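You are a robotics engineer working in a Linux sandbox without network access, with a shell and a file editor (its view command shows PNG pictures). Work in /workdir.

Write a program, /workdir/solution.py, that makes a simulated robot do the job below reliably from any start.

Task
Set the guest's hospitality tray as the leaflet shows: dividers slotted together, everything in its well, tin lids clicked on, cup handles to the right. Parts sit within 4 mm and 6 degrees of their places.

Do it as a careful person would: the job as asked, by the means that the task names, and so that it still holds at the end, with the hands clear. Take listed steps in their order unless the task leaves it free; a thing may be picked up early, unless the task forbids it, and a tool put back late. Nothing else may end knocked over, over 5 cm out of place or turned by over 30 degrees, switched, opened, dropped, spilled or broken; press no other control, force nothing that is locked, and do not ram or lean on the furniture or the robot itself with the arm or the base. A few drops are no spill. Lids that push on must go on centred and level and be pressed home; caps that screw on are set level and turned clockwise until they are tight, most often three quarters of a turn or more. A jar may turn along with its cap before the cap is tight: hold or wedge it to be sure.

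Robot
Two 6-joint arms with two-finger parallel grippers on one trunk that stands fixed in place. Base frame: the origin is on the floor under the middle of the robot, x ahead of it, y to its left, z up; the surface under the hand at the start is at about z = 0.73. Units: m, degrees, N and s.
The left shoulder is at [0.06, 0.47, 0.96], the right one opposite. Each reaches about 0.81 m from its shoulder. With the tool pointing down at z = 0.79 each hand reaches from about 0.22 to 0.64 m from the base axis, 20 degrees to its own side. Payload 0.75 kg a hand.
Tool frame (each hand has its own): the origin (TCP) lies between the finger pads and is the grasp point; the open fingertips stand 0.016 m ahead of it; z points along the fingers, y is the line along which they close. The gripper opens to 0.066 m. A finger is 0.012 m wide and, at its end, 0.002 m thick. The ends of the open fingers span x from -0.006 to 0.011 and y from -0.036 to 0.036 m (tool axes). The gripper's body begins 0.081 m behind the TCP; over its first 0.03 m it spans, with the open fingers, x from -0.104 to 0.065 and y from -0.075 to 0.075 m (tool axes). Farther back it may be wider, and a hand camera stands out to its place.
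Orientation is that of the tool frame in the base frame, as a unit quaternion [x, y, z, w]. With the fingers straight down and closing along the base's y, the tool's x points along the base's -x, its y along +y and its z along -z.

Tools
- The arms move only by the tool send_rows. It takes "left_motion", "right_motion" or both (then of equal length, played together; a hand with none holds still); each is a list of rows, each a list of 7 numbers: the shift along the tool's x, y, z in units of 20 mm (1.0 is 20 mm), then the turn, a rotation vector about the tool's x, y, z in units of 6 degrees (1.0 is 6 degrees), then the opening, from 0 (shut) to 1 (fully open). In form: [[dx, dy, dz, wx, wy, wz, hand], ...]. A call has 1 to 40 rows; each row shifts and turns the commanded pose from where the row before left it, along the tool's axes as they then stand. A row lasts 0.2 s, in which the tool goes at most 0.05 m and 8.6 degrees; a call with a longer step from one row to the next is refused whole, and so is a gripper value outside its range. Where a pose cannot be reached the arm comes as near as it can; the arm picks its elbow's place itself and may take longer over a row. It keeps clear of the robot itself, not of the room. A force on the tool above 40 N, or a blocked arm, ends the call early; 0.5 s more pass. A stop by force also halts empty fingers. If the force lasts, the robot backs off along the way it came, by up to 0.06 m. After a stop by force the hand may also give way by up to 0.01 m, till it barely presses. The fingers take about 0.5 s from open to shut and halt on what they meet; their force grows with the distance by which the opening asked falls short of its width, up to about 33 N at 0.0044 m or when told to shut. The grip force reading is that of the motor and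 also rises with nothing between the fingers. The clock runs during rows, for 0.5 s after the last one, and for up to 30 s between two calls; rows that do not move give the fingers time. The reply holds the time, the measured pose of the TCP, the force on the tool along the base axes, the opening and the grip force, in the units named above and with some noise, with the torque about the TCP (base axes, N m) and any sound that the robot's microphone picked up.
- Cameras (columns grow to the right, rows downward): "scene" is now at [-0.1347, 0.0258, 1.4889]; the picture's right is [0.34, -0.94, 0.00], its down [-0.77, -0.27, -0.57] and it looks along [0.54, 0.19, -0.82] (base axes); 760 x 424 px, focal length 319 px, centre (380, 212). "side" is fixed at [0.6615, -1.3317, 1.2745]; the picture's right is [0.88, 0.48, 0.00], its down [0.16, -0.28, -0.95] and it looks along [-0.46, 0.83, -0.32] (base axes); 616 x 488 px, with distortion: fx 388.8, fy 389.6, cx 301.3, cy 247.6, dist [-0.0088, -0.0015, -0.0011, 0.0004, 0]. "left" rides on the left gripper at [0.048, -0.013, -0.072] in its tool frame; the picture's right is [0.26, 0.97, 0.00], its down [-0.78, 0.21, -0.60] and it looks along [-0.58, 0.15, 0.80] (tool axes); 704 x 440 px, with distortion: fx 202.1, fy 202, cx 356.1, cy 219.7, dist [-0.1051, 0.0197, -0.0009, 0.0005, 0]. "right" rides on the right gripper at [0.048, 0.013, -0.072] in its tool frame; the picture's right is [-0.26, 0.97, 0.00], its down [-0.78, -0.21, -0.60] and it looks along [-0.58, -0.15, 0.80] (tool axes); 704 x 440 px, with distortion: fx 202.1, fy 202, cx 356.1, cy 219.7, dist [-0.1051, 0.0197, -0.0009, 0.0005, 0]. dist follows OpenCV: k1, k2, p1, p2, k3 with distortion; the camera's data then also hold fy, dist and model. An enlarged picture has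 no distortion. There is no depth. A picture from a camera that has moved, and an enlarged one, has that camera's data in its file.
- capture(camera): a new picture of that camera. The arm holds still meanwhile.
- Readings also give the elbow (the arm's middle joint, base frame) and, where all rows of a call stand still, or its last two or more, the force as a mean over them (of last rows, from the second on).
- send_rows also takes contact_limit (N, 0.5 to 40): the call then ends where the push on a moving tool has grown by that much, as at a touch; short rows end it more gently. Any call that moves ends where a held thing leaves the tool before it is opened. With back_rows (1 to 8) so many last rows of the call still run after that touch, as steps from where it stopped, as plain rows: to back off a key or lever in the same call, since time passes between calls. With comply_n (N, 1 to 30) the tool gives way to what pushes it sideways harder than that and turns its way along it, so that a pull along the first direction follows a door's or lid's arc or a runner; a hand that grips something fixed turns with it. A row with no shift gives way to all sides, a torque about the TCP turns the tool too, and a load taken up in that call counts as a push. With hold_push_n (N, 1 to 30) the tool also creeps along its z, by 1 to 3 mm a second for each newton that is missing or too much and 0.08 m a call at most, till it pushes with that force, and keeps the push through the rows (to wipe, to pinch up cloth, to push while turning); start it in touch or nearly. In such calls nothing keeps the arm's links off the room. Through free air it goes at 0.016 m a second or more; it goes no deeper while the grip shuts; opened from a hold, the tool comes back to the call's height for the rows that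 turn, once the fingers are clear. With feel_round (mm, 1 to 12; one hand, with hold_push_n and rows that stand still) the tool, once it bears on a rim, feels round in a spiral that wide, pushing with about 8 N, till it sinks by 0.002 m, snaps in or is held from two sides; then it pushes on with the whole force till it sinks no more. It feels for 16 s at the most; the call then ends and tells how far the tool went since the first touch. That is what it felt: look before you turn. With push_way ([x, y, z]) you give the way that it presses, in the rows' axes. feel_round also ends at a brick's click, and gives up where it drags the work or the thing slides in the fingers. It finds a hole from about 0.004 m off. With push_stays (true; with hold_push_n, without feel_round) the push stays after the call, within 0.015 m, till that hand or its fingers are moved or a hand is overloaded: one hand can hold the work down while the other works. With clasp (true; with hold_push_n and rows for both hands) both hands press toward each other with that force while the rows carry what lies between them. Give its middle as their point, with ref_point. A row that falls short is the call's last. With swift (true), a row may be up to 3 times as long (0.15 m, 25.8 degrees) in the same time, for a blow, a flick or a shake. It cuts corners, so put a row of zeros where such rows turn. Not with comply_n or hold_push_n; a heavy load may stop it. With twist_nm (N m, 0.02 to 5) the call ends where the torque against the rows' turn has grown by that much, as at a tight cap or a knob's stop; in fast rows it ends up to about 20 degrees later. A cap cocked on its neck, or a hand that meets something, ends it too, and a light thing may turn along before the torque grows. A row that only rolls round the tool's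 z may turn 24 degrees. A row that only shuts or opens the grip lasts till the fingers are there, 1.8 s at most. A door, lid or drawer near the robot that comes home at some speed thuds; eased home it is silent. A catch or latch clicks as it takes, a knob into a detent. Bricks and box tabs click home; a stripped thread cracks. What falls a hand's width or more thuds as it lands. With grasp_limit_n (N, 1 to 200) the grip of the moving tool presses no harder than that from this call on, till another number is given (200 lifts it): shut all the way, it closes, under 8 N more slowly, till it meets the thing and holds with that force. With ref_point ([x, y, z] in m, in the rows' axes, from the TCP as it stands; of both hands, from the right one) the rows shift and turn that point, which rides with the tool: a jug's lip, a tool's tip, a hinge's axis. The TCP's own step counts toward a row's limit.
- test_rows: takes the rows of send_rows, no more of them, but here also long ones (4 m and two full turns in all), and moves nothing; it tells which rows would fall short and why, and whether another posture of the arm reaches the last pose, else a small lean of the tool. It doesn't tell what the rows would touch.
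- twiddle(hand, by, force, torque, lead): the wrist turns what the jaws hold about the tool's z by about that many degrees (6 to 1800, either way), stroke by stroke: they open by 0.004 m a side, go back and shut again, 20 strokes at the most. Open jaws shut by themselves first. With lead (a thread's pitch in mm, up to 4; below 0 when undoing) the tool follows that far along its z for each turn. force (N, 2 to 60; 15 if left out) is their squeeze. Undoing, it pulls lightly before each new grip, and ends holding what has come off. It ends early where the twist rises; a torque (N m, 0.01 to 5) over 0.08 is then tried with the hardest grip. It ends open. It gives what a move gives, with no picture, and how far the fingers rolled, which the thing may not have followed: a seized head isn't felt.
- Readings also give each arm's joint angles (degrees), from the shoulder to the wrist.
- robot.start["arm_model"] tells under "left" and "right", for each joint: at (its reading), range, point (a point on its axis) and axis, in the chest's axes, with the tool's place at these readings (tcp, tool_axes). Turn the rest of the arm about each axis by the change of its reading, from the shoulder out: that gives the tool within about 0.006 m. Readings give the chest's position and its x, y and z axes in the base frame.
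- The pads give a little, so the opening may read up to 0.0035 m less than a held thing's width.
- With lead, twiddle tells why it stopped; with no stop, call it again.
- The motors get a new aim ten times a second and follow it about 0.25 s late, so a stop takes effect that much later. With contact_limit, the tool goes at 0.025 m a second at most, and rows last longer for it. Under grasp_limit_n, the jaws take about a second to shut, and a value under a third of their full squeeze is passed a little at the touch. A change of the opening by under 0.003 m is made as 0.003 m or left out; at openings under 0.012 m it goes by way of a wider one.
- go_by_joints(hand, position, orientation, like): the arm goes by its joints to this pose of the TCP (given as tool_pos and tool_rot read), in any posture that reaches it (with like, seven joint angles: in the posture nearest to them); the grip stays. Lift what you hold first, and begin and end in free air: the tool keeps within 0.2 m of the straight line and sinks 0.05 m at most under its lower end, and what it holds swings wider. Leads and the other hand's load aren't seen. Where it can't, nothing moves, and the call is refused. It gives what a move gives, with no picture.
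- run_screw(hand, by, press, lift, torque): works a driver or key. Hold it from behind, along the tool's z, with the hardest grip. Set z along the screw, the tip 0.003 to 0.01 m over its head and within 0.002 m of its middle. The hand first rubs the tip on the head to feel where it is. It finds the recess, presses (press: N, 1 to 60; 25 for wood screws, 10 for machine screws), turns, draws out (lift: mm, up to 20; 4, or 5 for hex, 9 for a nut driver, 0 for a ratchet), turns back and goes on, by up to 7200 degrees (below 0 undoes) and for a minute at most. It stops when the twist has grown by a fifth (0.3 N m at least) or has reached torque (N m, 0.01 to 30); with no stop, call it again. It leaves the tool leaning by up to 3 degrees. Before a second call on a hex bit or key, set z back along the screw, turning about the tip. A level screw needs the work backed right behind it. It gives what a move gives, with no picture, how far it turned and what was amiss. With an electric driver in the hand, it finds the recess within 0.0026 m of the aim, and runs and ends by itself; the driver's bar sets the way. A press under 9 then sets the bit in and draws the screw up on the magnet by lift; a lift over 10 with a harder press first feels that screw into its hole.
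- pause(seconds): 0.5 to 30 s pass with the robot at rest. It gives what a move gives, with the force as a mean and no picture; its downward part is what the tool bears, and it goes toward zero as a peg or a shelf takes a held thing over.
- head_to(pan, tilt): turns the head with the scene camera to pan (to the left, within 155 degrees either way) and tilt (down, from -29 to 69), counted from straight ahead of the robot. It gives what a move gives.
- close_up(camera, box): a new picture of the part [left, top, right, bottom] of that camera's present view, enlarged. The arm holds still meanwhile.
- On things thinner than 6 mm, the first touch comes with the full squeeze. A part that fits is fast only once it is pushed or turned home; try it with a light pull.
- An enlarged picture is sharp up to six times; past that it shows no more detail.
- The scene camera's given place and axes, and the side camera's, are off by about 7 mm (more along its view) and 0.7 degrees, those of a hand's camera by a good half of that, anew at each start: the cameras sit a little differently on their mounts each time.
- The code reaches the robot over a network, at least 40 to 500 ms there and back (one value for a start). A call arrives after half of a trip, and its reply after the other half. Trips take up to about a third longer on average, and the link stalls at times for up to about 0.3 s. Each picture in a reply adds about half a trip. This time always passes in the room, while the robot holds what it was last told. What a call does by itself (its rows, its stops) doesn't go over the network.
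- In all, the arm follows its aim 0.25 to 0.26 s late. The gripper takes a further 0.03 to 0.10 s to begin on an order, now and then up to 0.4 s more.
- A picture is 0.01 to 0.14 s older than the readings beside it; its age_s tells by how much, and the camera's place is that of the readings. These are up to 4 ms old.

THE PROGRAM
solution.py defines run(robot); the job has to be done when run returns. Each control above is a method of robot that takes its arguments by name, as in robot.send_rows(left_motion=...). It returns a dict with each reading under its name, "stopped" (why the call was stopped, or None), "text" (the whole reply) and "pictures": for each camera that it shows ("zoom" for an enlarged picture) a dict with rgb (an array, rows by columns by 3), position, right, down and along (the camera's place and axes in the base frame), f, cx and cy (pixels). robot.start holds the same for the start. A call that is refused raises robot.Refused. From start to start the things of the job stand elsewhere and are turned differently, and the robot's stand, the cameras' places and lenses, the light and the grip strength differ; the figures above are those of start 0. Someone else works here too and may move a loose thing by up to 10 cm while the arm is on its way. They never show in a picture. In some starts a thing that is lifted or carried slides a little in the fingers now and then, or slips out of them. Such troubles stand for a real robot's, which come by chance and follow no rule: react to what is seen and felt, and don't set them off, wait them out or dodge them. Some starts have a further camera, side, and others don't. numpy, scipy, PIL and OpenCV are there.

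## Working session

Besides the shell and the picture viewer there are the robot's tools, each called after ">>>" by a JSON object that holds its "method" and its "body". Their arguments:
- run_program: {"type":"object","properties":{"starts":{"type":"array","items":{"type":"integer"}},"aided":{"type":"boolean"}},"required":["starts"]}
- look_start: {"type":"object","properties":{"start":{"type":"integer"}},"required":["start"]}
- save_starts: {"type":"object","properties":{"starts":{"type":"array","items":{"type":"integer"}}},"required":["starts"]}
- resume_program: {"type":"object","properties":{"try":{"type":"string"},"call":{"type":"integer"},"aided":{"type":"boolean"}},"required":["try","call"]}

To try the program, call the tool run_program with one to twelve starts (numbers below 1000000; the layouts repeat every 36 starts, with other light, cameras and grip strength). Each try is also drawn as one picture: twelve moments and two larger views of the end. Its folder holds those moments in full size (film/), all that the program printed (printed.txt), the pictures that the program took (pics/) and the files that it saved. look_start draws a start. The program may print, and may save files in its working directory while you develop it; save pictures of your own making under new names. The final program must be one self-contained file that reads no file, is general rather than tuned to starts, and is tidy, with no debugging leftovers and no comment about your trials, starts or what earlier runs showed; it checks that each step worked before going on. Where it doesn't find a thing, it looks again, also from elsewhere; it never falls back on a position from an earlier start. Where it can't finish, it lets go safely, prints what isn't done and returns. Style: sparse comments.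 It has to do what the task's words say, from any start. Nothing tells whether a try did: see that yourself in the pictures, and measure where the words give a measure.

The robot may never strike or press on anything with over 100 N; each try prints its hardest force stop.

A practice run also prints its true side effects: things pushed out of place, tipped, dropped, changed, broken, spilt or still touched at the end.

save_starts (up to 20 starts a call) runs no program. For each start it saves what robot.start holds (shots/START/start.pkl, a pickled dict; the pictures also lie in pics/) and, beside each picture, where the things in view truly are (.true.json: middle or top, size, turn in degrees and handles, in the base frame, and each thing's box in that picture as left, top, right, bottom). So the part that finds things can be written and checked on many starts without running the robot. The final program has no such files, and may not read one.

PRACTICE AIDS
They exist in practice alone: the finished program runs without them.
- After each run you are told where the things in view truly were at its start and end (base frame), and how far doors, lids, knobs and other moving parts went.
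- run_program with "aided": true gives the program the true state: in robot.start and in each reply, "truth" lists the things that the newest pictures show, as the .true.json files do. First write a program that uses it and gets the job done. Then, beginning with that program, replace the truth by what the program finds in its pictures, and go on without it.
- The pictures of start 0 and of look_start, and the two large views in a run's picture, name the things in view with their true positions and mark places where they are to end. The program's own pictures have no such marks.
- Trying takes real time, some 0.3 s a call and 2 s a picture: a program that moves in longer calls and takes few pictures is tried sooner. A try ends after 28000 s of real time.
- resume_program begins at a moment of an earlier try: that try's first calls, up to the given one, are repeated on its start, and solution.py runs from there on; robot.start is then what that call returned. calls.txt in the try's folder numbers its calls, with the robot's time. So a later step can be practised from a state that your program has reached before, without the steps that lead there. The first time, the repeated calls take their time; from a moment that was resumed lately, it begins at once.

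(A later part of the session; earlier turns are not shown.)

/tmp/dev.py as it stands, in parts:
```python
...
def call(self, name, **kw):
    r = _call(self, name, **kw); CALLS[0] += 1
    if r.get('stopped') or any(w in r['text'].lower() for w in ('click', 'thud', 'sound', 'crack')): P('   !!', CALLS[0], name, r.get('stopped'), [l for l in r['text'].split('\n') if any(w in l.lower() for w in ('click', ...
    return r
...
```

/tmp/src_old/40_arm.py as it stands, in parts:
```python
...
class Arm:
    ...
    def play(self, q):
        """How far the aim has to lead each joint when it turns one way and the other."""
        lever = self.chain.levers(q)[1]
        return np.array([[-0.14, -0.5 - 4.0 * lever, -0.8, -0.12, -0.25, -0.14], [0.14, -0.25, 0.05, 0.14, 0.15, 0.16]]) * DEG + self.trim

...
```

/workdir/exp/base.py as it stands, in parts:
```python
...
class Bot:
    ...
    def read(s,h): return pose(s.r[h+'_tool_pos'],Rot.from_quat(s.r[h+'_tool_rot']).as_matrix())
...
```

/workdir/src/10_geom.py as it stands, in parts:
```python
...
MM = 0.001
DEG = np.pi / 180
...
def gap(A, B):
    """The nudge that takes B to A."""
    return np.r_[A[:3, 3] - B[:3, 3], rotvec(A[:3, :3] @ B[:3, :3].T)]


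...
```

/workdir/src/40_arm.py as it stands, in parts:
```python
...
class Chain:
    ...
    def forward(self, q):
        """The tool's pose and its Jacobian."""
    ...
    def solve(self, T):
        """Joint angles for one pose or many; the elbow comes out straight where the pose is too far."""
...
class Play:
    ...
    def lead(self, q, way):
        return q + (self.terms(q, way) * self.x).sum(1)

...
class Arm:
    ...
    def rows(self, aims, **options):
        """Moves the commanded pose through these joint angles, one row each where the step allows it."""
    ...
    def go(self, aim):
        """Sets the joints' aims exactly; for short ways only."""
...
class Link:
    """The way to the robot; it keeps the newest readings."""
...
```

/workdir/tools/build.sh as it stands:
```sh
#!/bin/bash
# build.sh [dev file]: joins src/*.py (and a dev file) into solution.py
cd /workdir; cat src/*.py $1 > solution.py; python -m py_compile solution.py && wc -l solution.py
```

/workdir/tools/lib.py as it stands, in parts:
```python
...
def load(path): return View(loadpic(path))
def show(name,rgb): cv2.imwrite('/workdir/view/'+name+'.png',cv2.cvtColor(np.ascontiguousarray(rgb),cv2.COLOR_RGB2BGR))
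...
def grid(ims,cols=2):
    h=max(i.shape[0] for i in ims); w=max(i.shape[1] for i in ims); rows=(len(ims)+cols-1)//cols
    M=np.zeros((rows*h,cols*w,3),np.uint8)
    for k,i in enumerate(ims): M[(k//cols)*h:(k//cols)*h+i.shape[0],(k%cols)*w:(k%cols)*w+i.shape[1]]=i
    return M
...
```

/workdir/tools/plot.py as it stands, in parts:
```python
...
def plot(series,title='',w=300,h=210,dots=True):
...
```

```bash
cd /workdir; cat > exp/lash.py <<'E'
exec(open('tools/lib.py').read())
np.set_printoptions(precision=2)
for s in sys.argv[1:]:
    D=pickle.load(open(f'runs/015_start{s}/lash.pkl','rb'))
    print(s,np.degrees(D[0]['q']).round())
    for j in range(6):
        d=[e for e in D if e['j']==j]; e0=None; rows=[]
        for e in d:
            dq=np.degrees(np.linalg.solve(e['J'],gap(e['T'],e['read'])))
            if e0 is None: e0=dq
            tau=e['J0'].T@(e['F']+e['F2'])/2
            rows.append([np.degrees(e['aim']-d[0]['q'])[j],np.degrees(e['q']-d[0]['q'])[j],np.degrees(e['aim']-e['q'])[j],tau[j],(dq-e0)[j],np.abs(np.delete(dq-e0,j)).max(),np.abs(np.delete(np.degrees(e['q']-d[0]['q']),j)).max()])
        print(' j',j)
        for n,r in zip(('aim','q','lead','tau','true-read','other t-r','other q'),np.array(rows).T): print('   %-9s'%n,' '.join('%6.2f'%v for v in r))
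E
python exp/lash.py 9 4; tail -12 runs/015_start9/out.txt
```

```text
9 [ 55.  45.  76.  -1.  61. -31.]
 j 0
   aim         0.00   0.91   0.70   0.55   0.29   0.04  -0.21  -0.91  -0.70  -0.55  -0.29  -0.04   0.21
   q           0.00   0.60   0.66   0.68   0.47   0.21   0.02  -0.78  -0.79  -0.64  -0.51  -0.17   0.10
   lead        0.00   0.31   0.04  -0.13  -0.17  -0.17  -0.22  -0.12   0.09   0.09   0.22   0.13   0.11
   tau        -0.24   0.19  -0.40   0.34   0.63   0.19   0.11   0.31  -0.41  -0.27  -0.09  -0.16   0.24
   true-read   0.00   0.02   0.00  -0.01   0.01  -0.01  -0.08   0.01   0.03   0.01  -0.00   0.02  -0.01
   other t-r   0.00   0.06   0.05   0.03   0.05   0.04   0.04   0.04   0.04   0.04   0.07   0.04   0.05
   other q     0.00   0.35   0.23   0.23   0.21   0.22   0.14   0.13   0.12   0.12   0.25   0.29   0.13
 j 1
   aim        -1.22   0.64  -0.52  -1.33  -1.88  -2.13  -2.38  -3.08  -1.92  -1.10  -0.56  -0.31  -0.06
   q           0.00   0.78   0.81   0.81   0.74   0.44   0.32  -0.39  -0.50  -0.51  -0.37  -0.02   0.11
   lead       -1.22  -0.14  -1.33  -2.14  -2.62  -2.57  -2.70  -2.69  -1.42  -0.60  -0.18  -0.28  -0.17
   tau         0.72   0.07  -0.55   1.40   0.87   0.99   1.55   1.06   0.42  -1.02  -0.45   0.12  -0.09
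   true-read   0.00   0.06   0.03   0.02   0.02  -0.03  -0.01  -0.03   0.02   0.02   0.04   0.04   0.02
   other t-r   0.00   0.04   0.04   0.05   0.06   0.04   0.05   0.04   0.03   0.02   0.02   0.05   0.04
   other q     0.00   0.12   0.11   0.15   0.15   0.12   0.12   0.12   0.14   0.11   0.21   0.23   0.21
 j 2
   aim        -0.29   0.91   0.41   0.06  -0.29  -0.54  -0.79  -1.49  -0.99  -0.64  -0.29  -0.04   0.21
   q           0.00   0.51   0.56   0.58   0.24  -0.16  -0.24  -0.84  -0.89  -0.62  -0.30  -0.20   0.25
   lead       -0.29   0.41  -0.15  -0.52  -0.53  -0.37  -0.55  -0.64  -0.10  -0.01   0.01   0.16  -0.04
   tau        -2.02  -2.28   0.74   2.38   3.29   2.85   1.55   2.88  -1.98  -2.46  -2.98  -2.98  -2.79
   true-read   0.00  -0.04  -0.08  -0.07  -0.04  -0.04  -0.02  -0.11  -0.03   0.02  -0.00   0.03   0.03
   other t-r   0.00   0.08   0.07   0.06   0.05   0.06   0.05   0.05   0.11   0.06   0.06   0.07   0.06
   other q     0.00   0.25   0.44   0.23   0.36   0.54   0.51   0.40   0.13   0.12   0.12   0.12   0.10
 j 3
   aim         0.02   0.87   0.72   0.61   0.37   0.12  -0.13  -0.83  -0.68  -0.57  -0.33  -0.08   0.17
   q           0.00   0.39   0.69   0.69   0.52   0.36   0.11  -0.69  -0.69  -0.71  -0.36  -0.34  -0.01
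   lead        0.02   0.48   0.03  -0.08  -0.15  -0.24  -0.24  -0.14   0.01   0.13   0.03   0.26   0.18
   tau        -0.08  -0.21   0.16  -0.02   0.10   0.19   0.02   0.06   0.19   0.12  -0.06   0.01  -0.17
   true-read   0.00   0.24  -0.00   0.00   0.01  -0.02  -0.11   0.01  -0.00   0.01   0.02   0.01   0.04
   other t-r   0.00   0.07   0.07   0.07   0.07   0.06   0.05   0.10   0.05   0.07   0.04   0.04   0.06
   other q     0.00   0.17   0.08   0.08   0.08   0.07   0.14   0.14   0.10   0.10   0.12   0.13   0.12
 j 4
   aim         0.07   0.94   0.77   0.65   0.40   0.15  -0.10  -0.80  -0.63  -0.51  -0.26  -0.01   0.24
   q           0.00   0.49   0.57   0.58   0.53   0.51   0.02  -0.82  -0.91  -0.71  -0.64  -0.09   0.04
   lead        0.07   0.46   0.20   0.07  -0.13  -0.37  -0.12   0.02   0.28   0.20   0.39   0.08   0.20
   tau         0.04  -0.23   0.01  -0.08  -0.30   0.09  -0.36  -0.93  -0.67   0.36  -0.64   0.46  -0.08
   true-read   0.00   0.02   0.01   0.01   0.01   0.01   0.02  -0.03   0.01  -0.02  -0.03   0.06  -0.02
   other t-r   0.00   0.08   0.04   0.05   0.04   0.04   0.07   0.08   0.06   0.08   0.08   0.05   0.06
   other q     0.00   0.10   0.04   0.04   0.04   0.03   0.10   0.10   0.10   0.09   0.15   0.17   0.11
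 j 5
   aim        -0.09   0.91   0.61   0.40   0.11  -0.14  -0.39  -1.09  -0.79  -0.58  -0.29  -0.04   0.21
   q           0.00   1.00   1.00   0.21   0.20   0.20   0.17  -1.01  -1.02  -0.49  -0.49  -0.08  -0.08
   lead       -0.09  -0.09  -0.39   0.19  -0.09  -0.34  -0.56  -0.08   0.23  -0.09   0.20   0.04   0.28
   tau         0.00  -0.02  -0.02  -0.01   0.01   0.01   0.08  -0.02  -0.01   0.00   0.02  -0.02  -0.05
   true-read   0.00   0.03   0.02   0.01   0.08   0.07   0.04  -0.01  -0.00   0.03   0.03   0.02   0.02
   other t-r   0.00   0.02   0.06   0.02   0.03   0.03   0.03   0.03   0.02   0.02   0.01   0.02   0.01
   other q     0.00   0.17   0.17   0.13   0.09   0.10   0.18   0.12   0.10   0.08   0.14   0.12   0.17
4 [ 48.  47.  73.  -2.  61. -27.]
 j 0
   aim         0.01   0.94   0.71   0.55   0.28   0.03  -0.22  -0.92  -0.69  -0.53  -0.26  -0.01   0.24
   q           0.00   0.66   0.70   0.69   0.40   0.13  -0.03  -0.64  -0.71  -0.62  -0.39  -0.13   0.09
   lead        0.01   0.28   0.01  -0.15  -0.12  -0.10  -0.19  -0.28   0.02   0.10   0.13   0.12   0.15
   tau        -0.19  -0.35  -0.09   0.05  -0.25  -0.18  -0.32   0.28  -0.25  -0.24  -0.07  -0.12  -0.55
   true-read   0.00   0.02   0.01   0.02  -0.01  -0.02  -0.02  -0.01  -0.02  -0.01   0.01   0.00   0.02
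   other t-r   0.00   0.06   0.04   0.05   0.05   0.05   0.04   0.02   0.04   0.04   0.05   0.05   0.02
   other q     0.00   0.08   0.10   0.10   0.17   0.19   0.20   0.25   0.21   0.30   0.30   0.30   0.32
 j 1
   aim        -1.30   0.49  -0.60  -1.37  -1.90  -2.15  -2.40  -3.10  -2.00  -1.23  -0.71  -0.46  -0.21
   q           0.00   0.71   0.76   0.80   0.67   0.52   0.32  -0.35  -0.50  -0.54  -0.51  -0.10   0.04
   lead       -1.30  -0.22  -1.36  -2.16  -2.57  -2.67  -2.72  -2.75  -1.50  -0.70  -0.19  -0.36  -0.25
   tau         0.45  -1.02   1.66   1.25   0.91   1.85   1.71   2.10  -0.17  -0.88  -1.34   0.32  -0.29
   true-read   0.00   0.04   0.00  -0.04  -0.06  -0.02  -0.03  -0.02  -0.01   0.01  -0.01   0.02   0.03
   other t-r   0.00   0.06   0.05   0.05   0.05   0.05   0.03   0.04   0.05   0.03   0.02   0.03   0.02
   other q     0.00   0.07   0.20   0.07   0.07   0.12   0.10   0.09   0.11   0.13   0.22   0.17   0.16
 j 2
   aim        -0.40   0.84   0.30  -0.08  -0.45  -0.70  -0.95  -1.65  -1.10  -0.72  -0.36  -0.11   0.14
   q           0.00   0.75   0.80   0.73   0.32  -0.16  -0.43  -1.27  -1.19  -0.81  -0.21  -0.17   0.20
   lead       -0.40   0.09  -0.51  -0.82  -0.77  -0.54  -0.52  -0.38   0.09   0.09  -0.15   0.06  -0.06
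   tau         2.27  -2.27   0.90   2.70   2.48   2.44   2.26   3.18  -2.84  -2.24  -2.36  -2.15  -2.75
   true-read   0.00   0.02  -0.01   0.00   0.04   0.03  -0.00  -0.01   0.01  -0.01  -0.00   0.01   0.01
   other t-r   0.00   0.06   0.05   0.08   0.08   0.06   0.06   0.03   0.04   0.03   0.05   0.04   0.03
   other q     0.00   0.03   0.17   0.13   0.23   0.11   0.15   0.13   0.12   0.30   0.23   0.24   0.24
 j 3
   aim        -0.02   0.81   0.68   0.59   0.35   0.10  -0.15  -0.85  -0.72  -0.63  -0.39  -0.14   0.11
   q           0.00   0.85   0.86   0.51   0.49   0.10   0.05  -0.44  -0.66  -0.66  -0.65  -0.55  -0.02
   lead       -0.02  -0.04  -0.18   0.08  -0.14   0.00  -0.20  -0.41  -0.06   0.03   0.26   0.40   0.12
   tau        -0.06   0.07   0.11   0.03  -0.12   0.10   0.03   0.07  -0.04   0.03   0.20  -0.07  -0.03
   true-read   0.00   0.03   0.02  -0.04  -0.03  -0.03  -0.01  -0.10  -0.04  -0.04  -0.05  -0.05   0.01
   other t-r   0.00   0.04   0.03   0.05   0.05   0.08   0.10   0.09   0.04   0.04   0.08   0.05   0.05
   other q     0.00   0.05   0.10   0.10   0.11   0.12   0.11   0.33   0.23   0.23   0.09   0.19   0.19
 j 4
   aim        -0.19   0.70   0.51   0.38   0.13  -0.12  -0.37  -1.07  -0.89  -0.75  -0.50  -0.25   0.00
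   q           0.00   0.81   0.55   0.55   0.55   0.30  -0.11  -0.89  -0.89  -0.94  -0.93  -0.79  -0.00
   lead       -0.19  -0.11  -0.03  -0.16  -0.42  -0.42  -0.26  -0.18   0.01   0.19   0.43   0.54   0.00
   tau         0.89   0.64  -0.74   0.31   0.48   0.79  -0.06  -0.17  -0.27  -0.63  -1.20  -0.60   0.57
   true-read   0.00   0.05   0.00   0.01   0.00  -0.02   0.03   0.03   0.02   0.02   0.01   0.04   0.03
   other t-r   0.00   0.02   0.03   0.03   0.03   0.03   0.03   0.03   0.03   0.02   0.02   0.03   0.05
   other q     0.00   0.01   0.05   0.05   0.08   0.08   0.16   0.09   0.10   0.08   0.06   0.20   0.19
 j 5
   aim        -0.09   0.88   0.61   0.42   0.13  -0.12  -0.37  -1.07  -0.79  -0.60  -0.32  -0.07   0.18
   q           0.00   0.50   0.59   0.60   0.31   0.00   0.00  -0.69  -0.71  -0.73  -0.38  -0.38   0.02
   lead       -0.09   0.38   0.02  -0.18  -0.18  -0.12  -0.37  -0.37  -0.08   0.12   0.06   0.31   0.16
   tau         0.00  -0.03  -0.04   0.00   0.01   0.02   0.05   0.06   0.02   0.01   0.01  -0.01  -0.03
   true-read   0.00   0.04  -0.04  -0.04   0.00   0.00  -0.00  -0.06  -0.04  -0.02  -0.00  -0.00  -0.06
   other t-r   0.00   0.03   0.01   0.06   0.09   0.07   0.05   0.05   0.06   0.05   0.07   0.07   0.04
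   other q     0.00   0.13   0.15   0.19   0.33   0.35   0.33   0.33   0.29   0.22   0.08   0.10   0.12
left_elbow: [0.061, 0.471, 1.2659]
right_tool_pos: [0.3283, -0.0912, 0.8204]
right_tool_rot: [-0.686, 0.727, -0.011, -0.016]
right_wrist_force: [3.1, 5.0, 0.0]
right_ft_torque: [-0.22, 0.11, 0.05]
right_gripper_width: 0.066
right_grip_force: 0.1
right_joint angles: [55.1, 33.6, 0.0, 87.8, -1.0, 60.7, -31.2]
right_elbow: [0.184, -0.2929, 1.177]
chest position: [-0.0001, -0.0001, 0.96]
chest axes: [[1.0, 0.0, 0.0], [0.0, 1.0, 0.0], [0.0, 0.0, 1.0]]
head pan, tilt: [0.1, 52.1]
```

```bash
cd /workdir; cat > dev/rep.py <<'E'
def run(robot):
    link = Link(robot); arm = link.arms[1]; out = []
    def rec(tag, aim):
        r = link.state; J = arm.chain.forward(arm.q)[1]
        out.append(dict(tag=tag, aim=aim.copy(), q=arm.q.copy(), tau=J.T @ np.r_[r['right_wrist_force'], r['right_ft_torque']], t=r['clock']))
    q0 = np.radians([20, 40, 80, 3, 60, -20.]); arm.go(q0); base = arm.play.lead(q0, 0); arm.go(base)
    for i in range(6): link.call('pause', seconds=1); rec('pause', base)
    for i in range(8): arm.go(base); rec('same', base)
    for i in range(12):
        aim = base + (-1) ** i * np.array([1, 2.5, 1.5, 1, 1, 1]) * DEG; arm.go(aim); rec('ab', aim)
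    for mode in ('go', 'rows'):
        arm.go(base - 3 * DEG); b = arm.play.lead(q0 - 1 * DEG, 1); arm.go(b)
        for i in range(50):
            aim = b + i * 0.05 * DEG
            arm.go(aim) if mode == 'go' else arm.rows([aim])
            rec(mode, aim)
    for mode in ('go2', 'rows2'):
        arm.go(base - 3 * DEG); b = arm.play.lead(q0 - 1 * DEG, 1); arm.go(b)
        for i in range(50):
            aim = b + i * 0.05 * DEG
            arm.go(aim) if mode == 'go2' else arm.rows([aim] * 3)
            rec(mode, aim)
    pickle.dump(out, open('rep.pkl', 'wb'))
E
cat dev/common.py dev/rep.py > /tmp/dev.py; tools/build.sh /tmp/dev.py; cat tools/plot.py | head -30
```

```text
1897 solution.py
import numpy as np, cv2
def plot(series,title='',w=300,h=210,dots=True):
    im=np.full((h,w,3),255,np.uint8)
    X=np.concatenate([s[0] for s in series]);Y=np.concatenate([s[1] for s in series])
    x0,x1,y0,y1=X.min(),X.max(),Y.min(),Y.max(); x1+=1e-9;y1+=1e-9
    f=lambda x,y:(int(35+(x-x0)/(x1-x0)*(w-42)),int(h-18-(y-y0)/(y1-y0)*(h-36)))
    if y0<0<y1: cv2.line(im,f(x0,0),f(x1,0),(200,200,200))
    for k,s in enumerate(series):
        c=[(200,0,0),(0,140,0),(0,0,220),(200,120,0),(150,0,150),(0,150,150)][k%6]; p=[f(a,b) for a,b in zip(s[0],s[1])]
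        if len(s)<3:
            for a,b in zip(p,p[1:]): cv2.line(im,a,b,c,1,cv2.LINE_AA)
        if dots:
            for a in p: cv2.circle(im,a,1,c,-1)
    for t,p in((title,(60,11)),('%.2f'%y1,(0,22)),('%.2f'%y0,(0,h-18)),('%.2f'%x0,(30,h-3)),('%.2f'%x1,(w-40,h-3))): cv2.putText(im,t,p,0,0.36,(0,0,0))
    return im
```

>>> {"method": "run_program", "body": {"starts": [9]}}

```text
start 9: the program ran to its end; ended at 285 s after 236 calls; force stops 0; side effects: none; picture: runs/016_start9/film.png
truly, at the start (base frame, m): hospitality tray middle [0.352, -0.043, 0.743], turned -91.0 degrees; long divider middle [0.523, -0.04, 0.751], turned -85.0 degrees; short divider middle [0.363, -0.257, 0.751], turned 0.0 degrees; strong coffee capsule middle [0.323, -0.324, 0.744], turned 48.0 degrees; strong coffee capsule middle [0.315, -0.427, 0.744], turned 104.0 degrees; mild coffee capsule middle [0.698, -0.316, 0.744], turned 174.0 degrees; mild coffee capsule middle [0.58, -0.278, 0.744], turned 13.0 degrees; milk portion middle [0.606, -0.439, 0.743], turned 122.0 degrees; milk portion middle [0.654, -0.247, 0.743], turned 121.0 degrees; green tea tin middle [0.52, -0.392, 0.76], turned -86.0 degrees; breakfast tea tin middle [0.486, -0.318, 0.76], turned -79.0 degrees; sugar bowl middle [0.646, 0.352, 0.753], turned -106.0 degrees; sugar bowl lid middle [0.528, 0.444, 0.744], turned -52.0 degrees; saucer middle [0.284, 0.263, 0.74], turned -83.0 degrees; coffee cup middle [0.43, 0.196, 0.758], turned -2.0 degrees; saucer middle [0.293, 0.412, 0.74], turned 64.0 degrees
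truly, at the end (base frame, m): hospitality tray middle [0.352, -0.043, 0.743], turned -91.0 degrees; long divider middle [0.523, -0.04, 0.751], turned -85.0 degrees; short divider middle [0.363, -0.257, 0.751], turned 0.0 degrees; strong coffee capsule middle [0.323, -0.324, 0.744], turned 48.0 degrees; strong coffee capsule middle [0.315, -0.427, 0.744], turned 104.0 degrees; mild coffee capsule middle [0.698, -0.316, 0.744], turned 174.0 degrees; mild coffee capsule middle [0.58, -0.278, 0.744], turned 13.0 degrees; milk portion middle [0.606, -0.439, 0.743], turned 122.0 degrees; milk portion middle [0.654, -0.247, 0.743], turned 121.0 degrees; green tea tin middle [0.52, -0.392, 0.76], turned -86.0 degrees; breakfast tea tin middle [0.486, -0.318, 0.76], turned -79.0 degrees; sugar bowl middle [0.646, 0.352, 0.753], turned -106.0 degrees; sugar bowl lid middle [0.528, 0.444, 0.744], turned -52.0 degrees; saucer middle [0.284, 0.263, 0.74], turned -83.0 degrees; coffee cup middle [0.43, 0.196, 0.758], turned -2.0 degrees; saucer middle [0.293, 0.412, 0.74], turned 64.0 degrees
```

```bash
cd /workdir; cat > exp/rep.py <<'E'
exec(open('tools/lib.py').read()); sys.path.insert(0,'tools'); from plot import plot
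np.set_printoptions(precision=2)
D=pickle.load(open(sys.argv[1],'rb'))
for e in D:
    if e['tag'] in('pause','same','ab'): print(e['tag'],'%.1f'%e['t'],np.degrees(e['aim']-e['q']),e['tau'])
ims=[]
for m in('go','go2','rows','rows2'):
    d=[e for e in D if e['tag']==m]; a=np.degrees([e['aim'] for e in d]); q=np.degrees([e['q'] for e in d])
    for j in range(6): ims.append(plot([(a[:,j],q[:,j])],f'{m} j{j}',250,220))
show('a',grid(ims,6))
E
python exp/rep.py runs/016_start9/rep.pkl
```

```text
pause 4.6 [-0.09 -1.54 -0.08  0.12 -0.33 -0.25] [ 0.4   0.1   0.27  0.09  0.09 -0.01]
pause 6.5 [-0.08 -1.55 -0.01  0.1  -0.4  -0.28] [ 0.36  0.21 -0.25  0.07 -0.3  -0.04]
pause 8.3 [-0.09 -1.52 -0.03  0.1  -0.39 -0.29] [-0.13  0.19 -0.19 -0.1  -0.26  0.01]
pause 10.2 [-0.07 -1.51 -0.02  0.09 -0.39 -0.27] [ 0.22  0.61  0.31 -0.02 -0.08 -0.03]
pause 12.1 [-0.06 -1.49 -0.01  0.09 -0.4  -0.27] [ 0.56  0.14 -0.41  0.2  -0.36  0.03]
pause 14.0 [-0.05 -1.48 -0.01  0.04 -0.4  -0.26] [ 0.06  0.18 -0.13  0.   -0.2   0.01]
same 15.1 [-0.04 -1.48  0.01  0.04 -0.4  -0.25] [ 0.28  0.15 -0.12  0.06 -0.17 -0.01]
same 16.1 [-0.03 -1.5   0.04  0.04 -0.39 -0.25] [ 0.15  0.25 -0.23  0.06 -0.31  0.03]
same 17.2 [-0.02 -1.49  0.03  0.01 -0.36 -0.24] [-0.    0.34  0.06 -0.   -0.11  0.02]
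same 18.3 [-0.02 -1.48  0.04  0.01 -0.36 -0.24] [ 0.12  0.32 -0.19 -0.   -0.29 -0.  ]
same 19.4 [-0.02 -1.47  0.04  0.01 -0.37 -0.24] [ 0.19  0.45 -0.06  0.05 -0.23 -0.  ]
same 20.5 [-0.02 -1.46  0.02  0.01 -0.35 -0.24] [-0.16  0.13 -0.26 -0.12 -0.25 -0.  ]
same 21.6 [-0.02 -1.44  0.02  0.01 -0.36 -0.24] [-0.04  0.32 -0.38 -0.04 -0.4  -0.02]
same 22.7 [-0.01 -1.45  0.04  0.01 -0.35 -0.24] [ 0.07  0.29  0.05 -0.04 -0.11 -0.03]
ab 23.8 [0.22 0.04 0.01 0.09 0.41 0.5 ] [-0.41 -1.24 -1.19 -0.27 -0.4  -0.08]
ab 25.0 [-0.18 -2.42 -1.04 -0.17 -0.24 -0.17] [-0.21  2.41  1.95 -0.03  0.6   0.03]
ab 26.2 [ 0.19 -0.07  0.26  0.22  0.28  0.44] [-0.04 -1.26 -1.06 -0.08 -0.45 -0.07]
ab 27.4 [-0.15 -2.56 -0.82 -0.14 -0.33 -0.22] [0.27 2.46 1.87 0.24 0.48 0.09]
ab 28.6 [ 0.18 -0.07  0.18  0.32  0.41  0.04] [-0.39 -1.77 -1.88 -0.18 -0.78 -0.03]
ab 29.8 [-0.13 -2.58 -0.79 -0.17 -0.62 -0.05] [0.11 1.84 1.24 0.08 0.34 0.02]
ab 31.0 [ 0.1  -0.1   0.25  0.41  0.42 -0.13] [-0.12 -1.4  -1.31 -0.13 -0.54 -0.06]
ab 32.2 [-0.27 -2.5  -0.97  0.05 -0.3  -0.37] [0.4  2.42 1.9  0.27 0.58 0.07]
ab 33.4 [ 0.21 -0.18  0.42  0.35  0.09 -0.02] [-0.   -1.39 -1.37 -0.09 -0.59 -0.07]
ab 34.6 [-0.23 -2.48 -1.   -0.12 -0.32 -0.48] [-0.07  2.33  1.33  0.07  0.18  0.09]
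ab 35.8 [ 0.28 -0.17  0.3   0.07  0.28  0.35] [ 0.13 -1.06 -1.04 -0.03 -0.49 -0.06]
ab 37.0 [-0.25 -2.48 -1.06 -0.05 -0.07 -0.45] [0.13 2.54 1.92 0.07 0.55 0.01]
```

View /workdir/view/a.png

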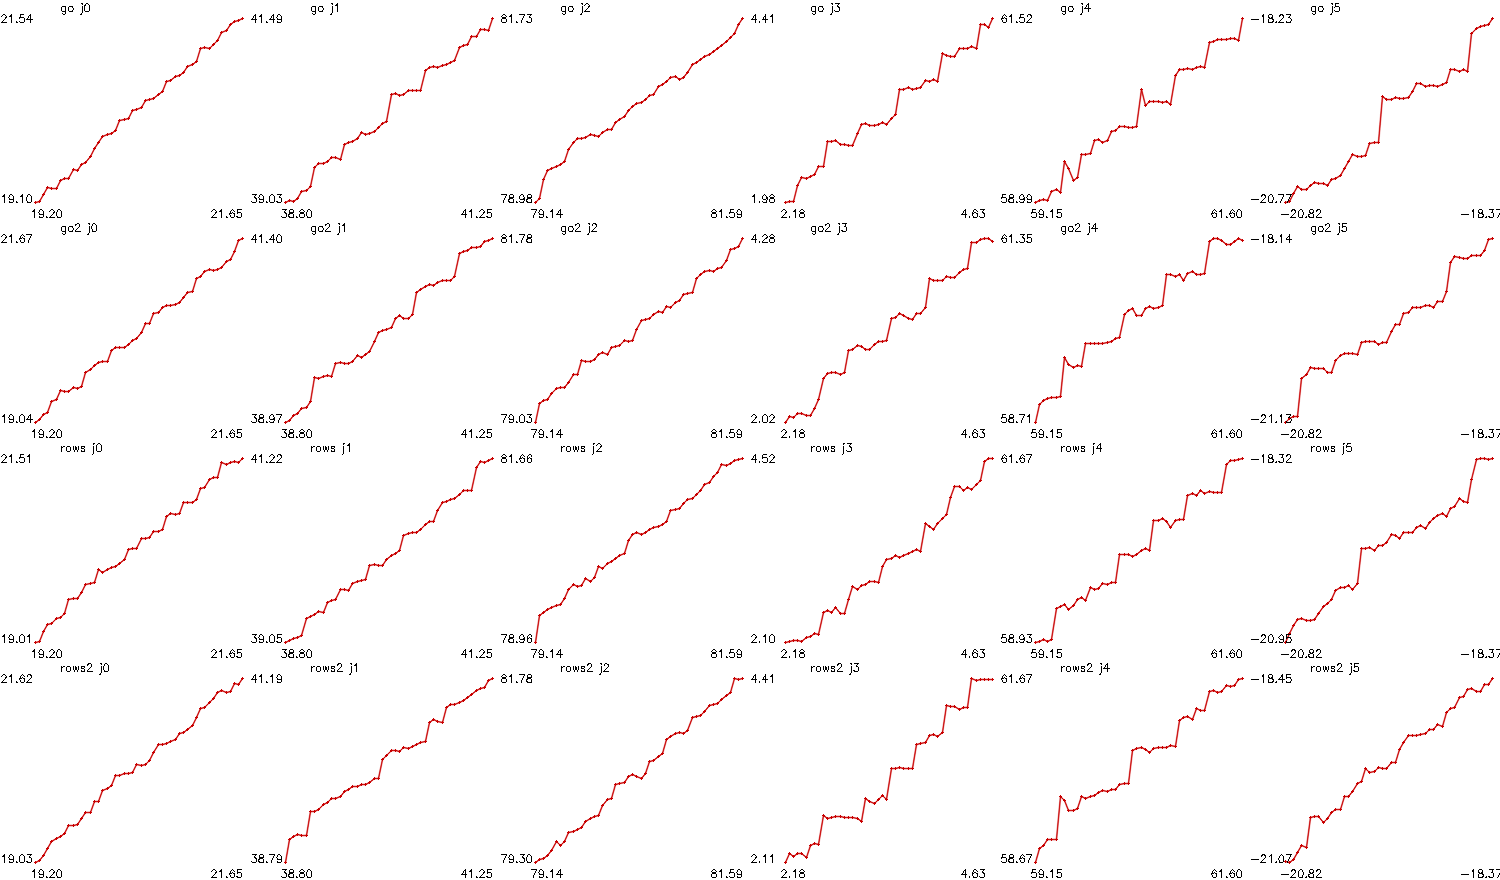

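```bash
cd /workdir; cat > dev/rep.py <<'E'
def run(robot):
    link = Link(robot); arm = link.arms[1]; out = []
    def rec(tag, aim):
        r = link.state; J = arm.chain.forward(arm.q)[1]
        out.append(dict(tag=tag, aim=aim.copy(), q=arm.q.copy(), J=J, tau=J.T @ np.r_[r['right_wrist_force'], r['right_ft_torque']], t=r['clock']))
    for k, q0 in enumerate((np.radians([20, 40, 80, 3, 60, -20.]), np.radians([20, 60, 35, 3, 60, 50.]))):
        arm.go(q0); base = arm.play.lead(q0, 0); arm.go(base)
        for mode in ('go', 'rows', 'slow', 'still'):
            for i in range(40):
                aim = base + (-1) ** i * np.array([1, 2.5, 1.5, 1, 1, 1]) * DEG
                if mode == 'go': arm.go(aim)
                elif mode == 'rows': arm.rows([aim])
                elif mode == 'slow': arm.rows([arm.aim + (aim - arm.aim) * s for s in (0.5, 0.7, 0.8, 0.9, 0.95, 1)])
                else: arm.rows([aim] * 5)
                rec(mode + str(k), aim)
    pickle.dump(out, open('rep.pkl', 'wb'))
E
cat dev/common.py dev/rep.py > /tmp/dev.py; tools/build.sh /tmp/dev.py
cat > exp/rep2.py <<'E'
exec(open('tools/lib.py').read())
np.set_printoptions(precision=2)
D=pickle.load(open(sys.argv[1],'rb'))
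for m in dict.fromkeys(e['tag'] for e in D):
    d=[e for e in D if e['tag']==m][2:]; L=np.array([e['q']-e['aim'] for e in d]); J=d[0]['J']
    mean=[np.degrees(L[k::2].mean(0)) for k in(0,1)]
    for k in(0,1): L[k::2]-=L[k::2].mean(0)
    X=L@J.T/np.repeat([MM,DEG],3)
    print(m,'joint sd',np.degrees(L.std(0)),'cart sd',X.std(0),'max',np.abs(X).max(0),'mid',(mean[0]+mean[1])/2,'half',(mean[1]-mean[0])/2)
E
```

```text
1890 solution.py
```

>>> {"method": "run_program", "body": {"starts": [9]}}

```text
start 9: the program ran to its end; ended at 543 s after 324 calls; force stops 0; side effects: none; picture: runs/017_start9/film.png
truly, at the start (base frame, m): hospitality tray middle [0.352, -0.043, 0.743], turned -91.0 degrees; long divider middle [0.523, -0.04, 0.751], turned -85.0 degrees; short divider middle [0.363, -0.257, 0.751], turned 0.0 degrees; strong coffee capsule middle [0.323, -0.324, 0.744], turned 48.0 degrees; strong coffee capsule middle [0.315, -0.427, 0.744], turned 104.0 degrees; mild coffee capsule middle [0.698, -0.316, 0.744], turned 174.0 degrees; mild coffee capsule middle [0.58, -0.278, 0.744], turned 13.0 degrees; milk portion middle [0.606, -0.439, 0.743], turned 122.0 degrees; milk portion middle [0.654, -0.247, 0.743], turned 121.0 degrees; green tea tin middle [0.52, -0.392, 0.76], turned -86.0 degrees; breakfast tea tin middle [0.486, -0.318, 0.76], turned -79.0 degrees; sugar bowl middle [0.646, 0.352, 0.753], turned -106.0 degrees; sugar bowl lid middle [0.528, 0.444, 0.744], turned -52.0 degrees; saucer middle [0.284, 0.263, 0.74], turned -83.0 degrees; coffee cup middle [0.43, 0.196, 0.758], turned -2.0 degrees; saucer middle [0.293, 0.412, 0.74], turned 64.0 degrees
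truly, at the end (base frame, m): hospitality tray middle [0.352, -0.043, 0.743], turned -91.0 degrees; long divider middle [0.523, -0.04, 0.751], turned -85.0 degrees; short divider middle [0.363, -0.257, 0.751], turned 0.0 degrees; strong coffee capsule middle [0.323, -0.324, 0.744], turned 48.0 degrees; strong coffee capsule middle [0.315, -0.427, 0.744], turned 104.0 degrees; mild coffee capsule middle [0.698, -0.316, 0.744], turned 174.0 degrees; mild coffee capsule middle [0.58, -0.278, 0.744], turned 13.0 degrees; milk portion middle [0.606, -0.439, 0.743], turned 122.0 degrees; milk portion middle [0.654, -0.247, 0.743], turned 121.0 degrees; green tea tin middle [0.52, -0.392, 0.76], turned -86.0 degrees; breakfast tea tin middle [0.486, -0.318, 0.76], turned -79.0 degrees; sugar bowl middle [0.646, 0.352, 0.753], turned -106.0 degrees; sugar bowl lid middle [0.528, 0.444, 0.744], turned -52.0 degrees; saucer middle [0.284, 0.263, 0.74], turned -83.0 degrees; coffee cup middle [0.43, 0.196, 0.758], turned -2.0 degrees; saucer middle [0.293, 0.412, 0.74], turned 64.0 degrees
```

```bash
cd /workdir; python exp/rep2.py runs/017_start9/rep.pkl
```

```text
go0 joint sd [0.04 0.07 0.12 0.1  0.15 0.16] cart sd [0.26 0.2  0.2  0.09 0.1  0.11] max [0.63 0.58 0.55 0.2  0.26 0.31] mid [-0.01  1.32  0.35 -0.03 -0.01 -0.01] half [0.19 1.22 0.59 0.16 0.32 0.29]
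rows0 joint sd [0.07 0.12 0.21 0.1  0.16 0.15] cart sd [0.73 0.56 0.58 0.09 0.1  0.08] max [2.23 1.39 1.39 0.28 0.25 0.21] mid [ 0.09  1.23  0.58 -0.16 -0.14  0.15] half [0.18 1.24 0.51 0.19 0.33 0.19]
slow0 joint sd [0.1  0.12 0.31 0.12 0.28 0.14] cart sd [0.73 0.83 0.98 0.1  0.12 0.13] max [1.42 1.77 2.4  0.25 0.32 0.31] mid [-0.06  1.13  1.24  0.   -0.77 -0.11] half [0.13 1.17 0.42 0.12 0.28 0.13]
still0 joint sd [0.09 0.12 0.21 0.1  0.17 0.14] cart sd [0.87 0.63 0.67 0.1  0.15 0.07] max [2.08 1.31 1.61 0.21 0.35 0.16] mid [-0.14  0.89  1.99  0.07 -1.4  -0.22] half [0.13 1.07 0.44 0.1  0.32 0.15]
go1 joint sd [0.04 0.13 0.27 0.09 0.24 0.13] cart sd [0.3  0.23 0.26 0.05 0.12 0.1 ] max [0.75 0.49 0.77 0.15 0.29 0.22] mid [-0.02  1.63  0.51  0.04  0.01 -0.02] half [0.15 1.43 0.41 0.16 0.39 0.23]
rows1 joint sd [0.07 0.2  0.4  0.15 0.25 0.19] cart sd [0.77 0.59 0.86 0.1  0.15 0.13] max [2.45 1.53 2.23 0.26 0.42 0.23] mid [-0.03  1.59  0.64 -0.   -0.08 -0.01] half [0.15 1.45 0.33 0.15 0.4  0.21]
slow1 joint sd [0.06 0.21 0.4  0.11 0.18 0.1 ] cart sd [1.03 0.44 1.   0.12 0.16 0.09] max [2.45 1.07 2.19 0.26 0.38 0.19] mid [ 0.05  1.21  1.59  0.14 -0.48 -0.08] half [0.15 1.44 0.23 0.16 0.36 0.06]
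still1 joint sd [0.06 0.22 0.4  0.15 0.29 0.18] cart sd [0.72 0.53 1.03 0.12 0.18 0.13] max [1.63 1.68 2.12 0.32 0.54 0.24] mid [ 0.12  0.76  2.41  0.13 -0.9  -0.15] half [0.11 1.32 0.3  0.12 0.28 0.13]
```

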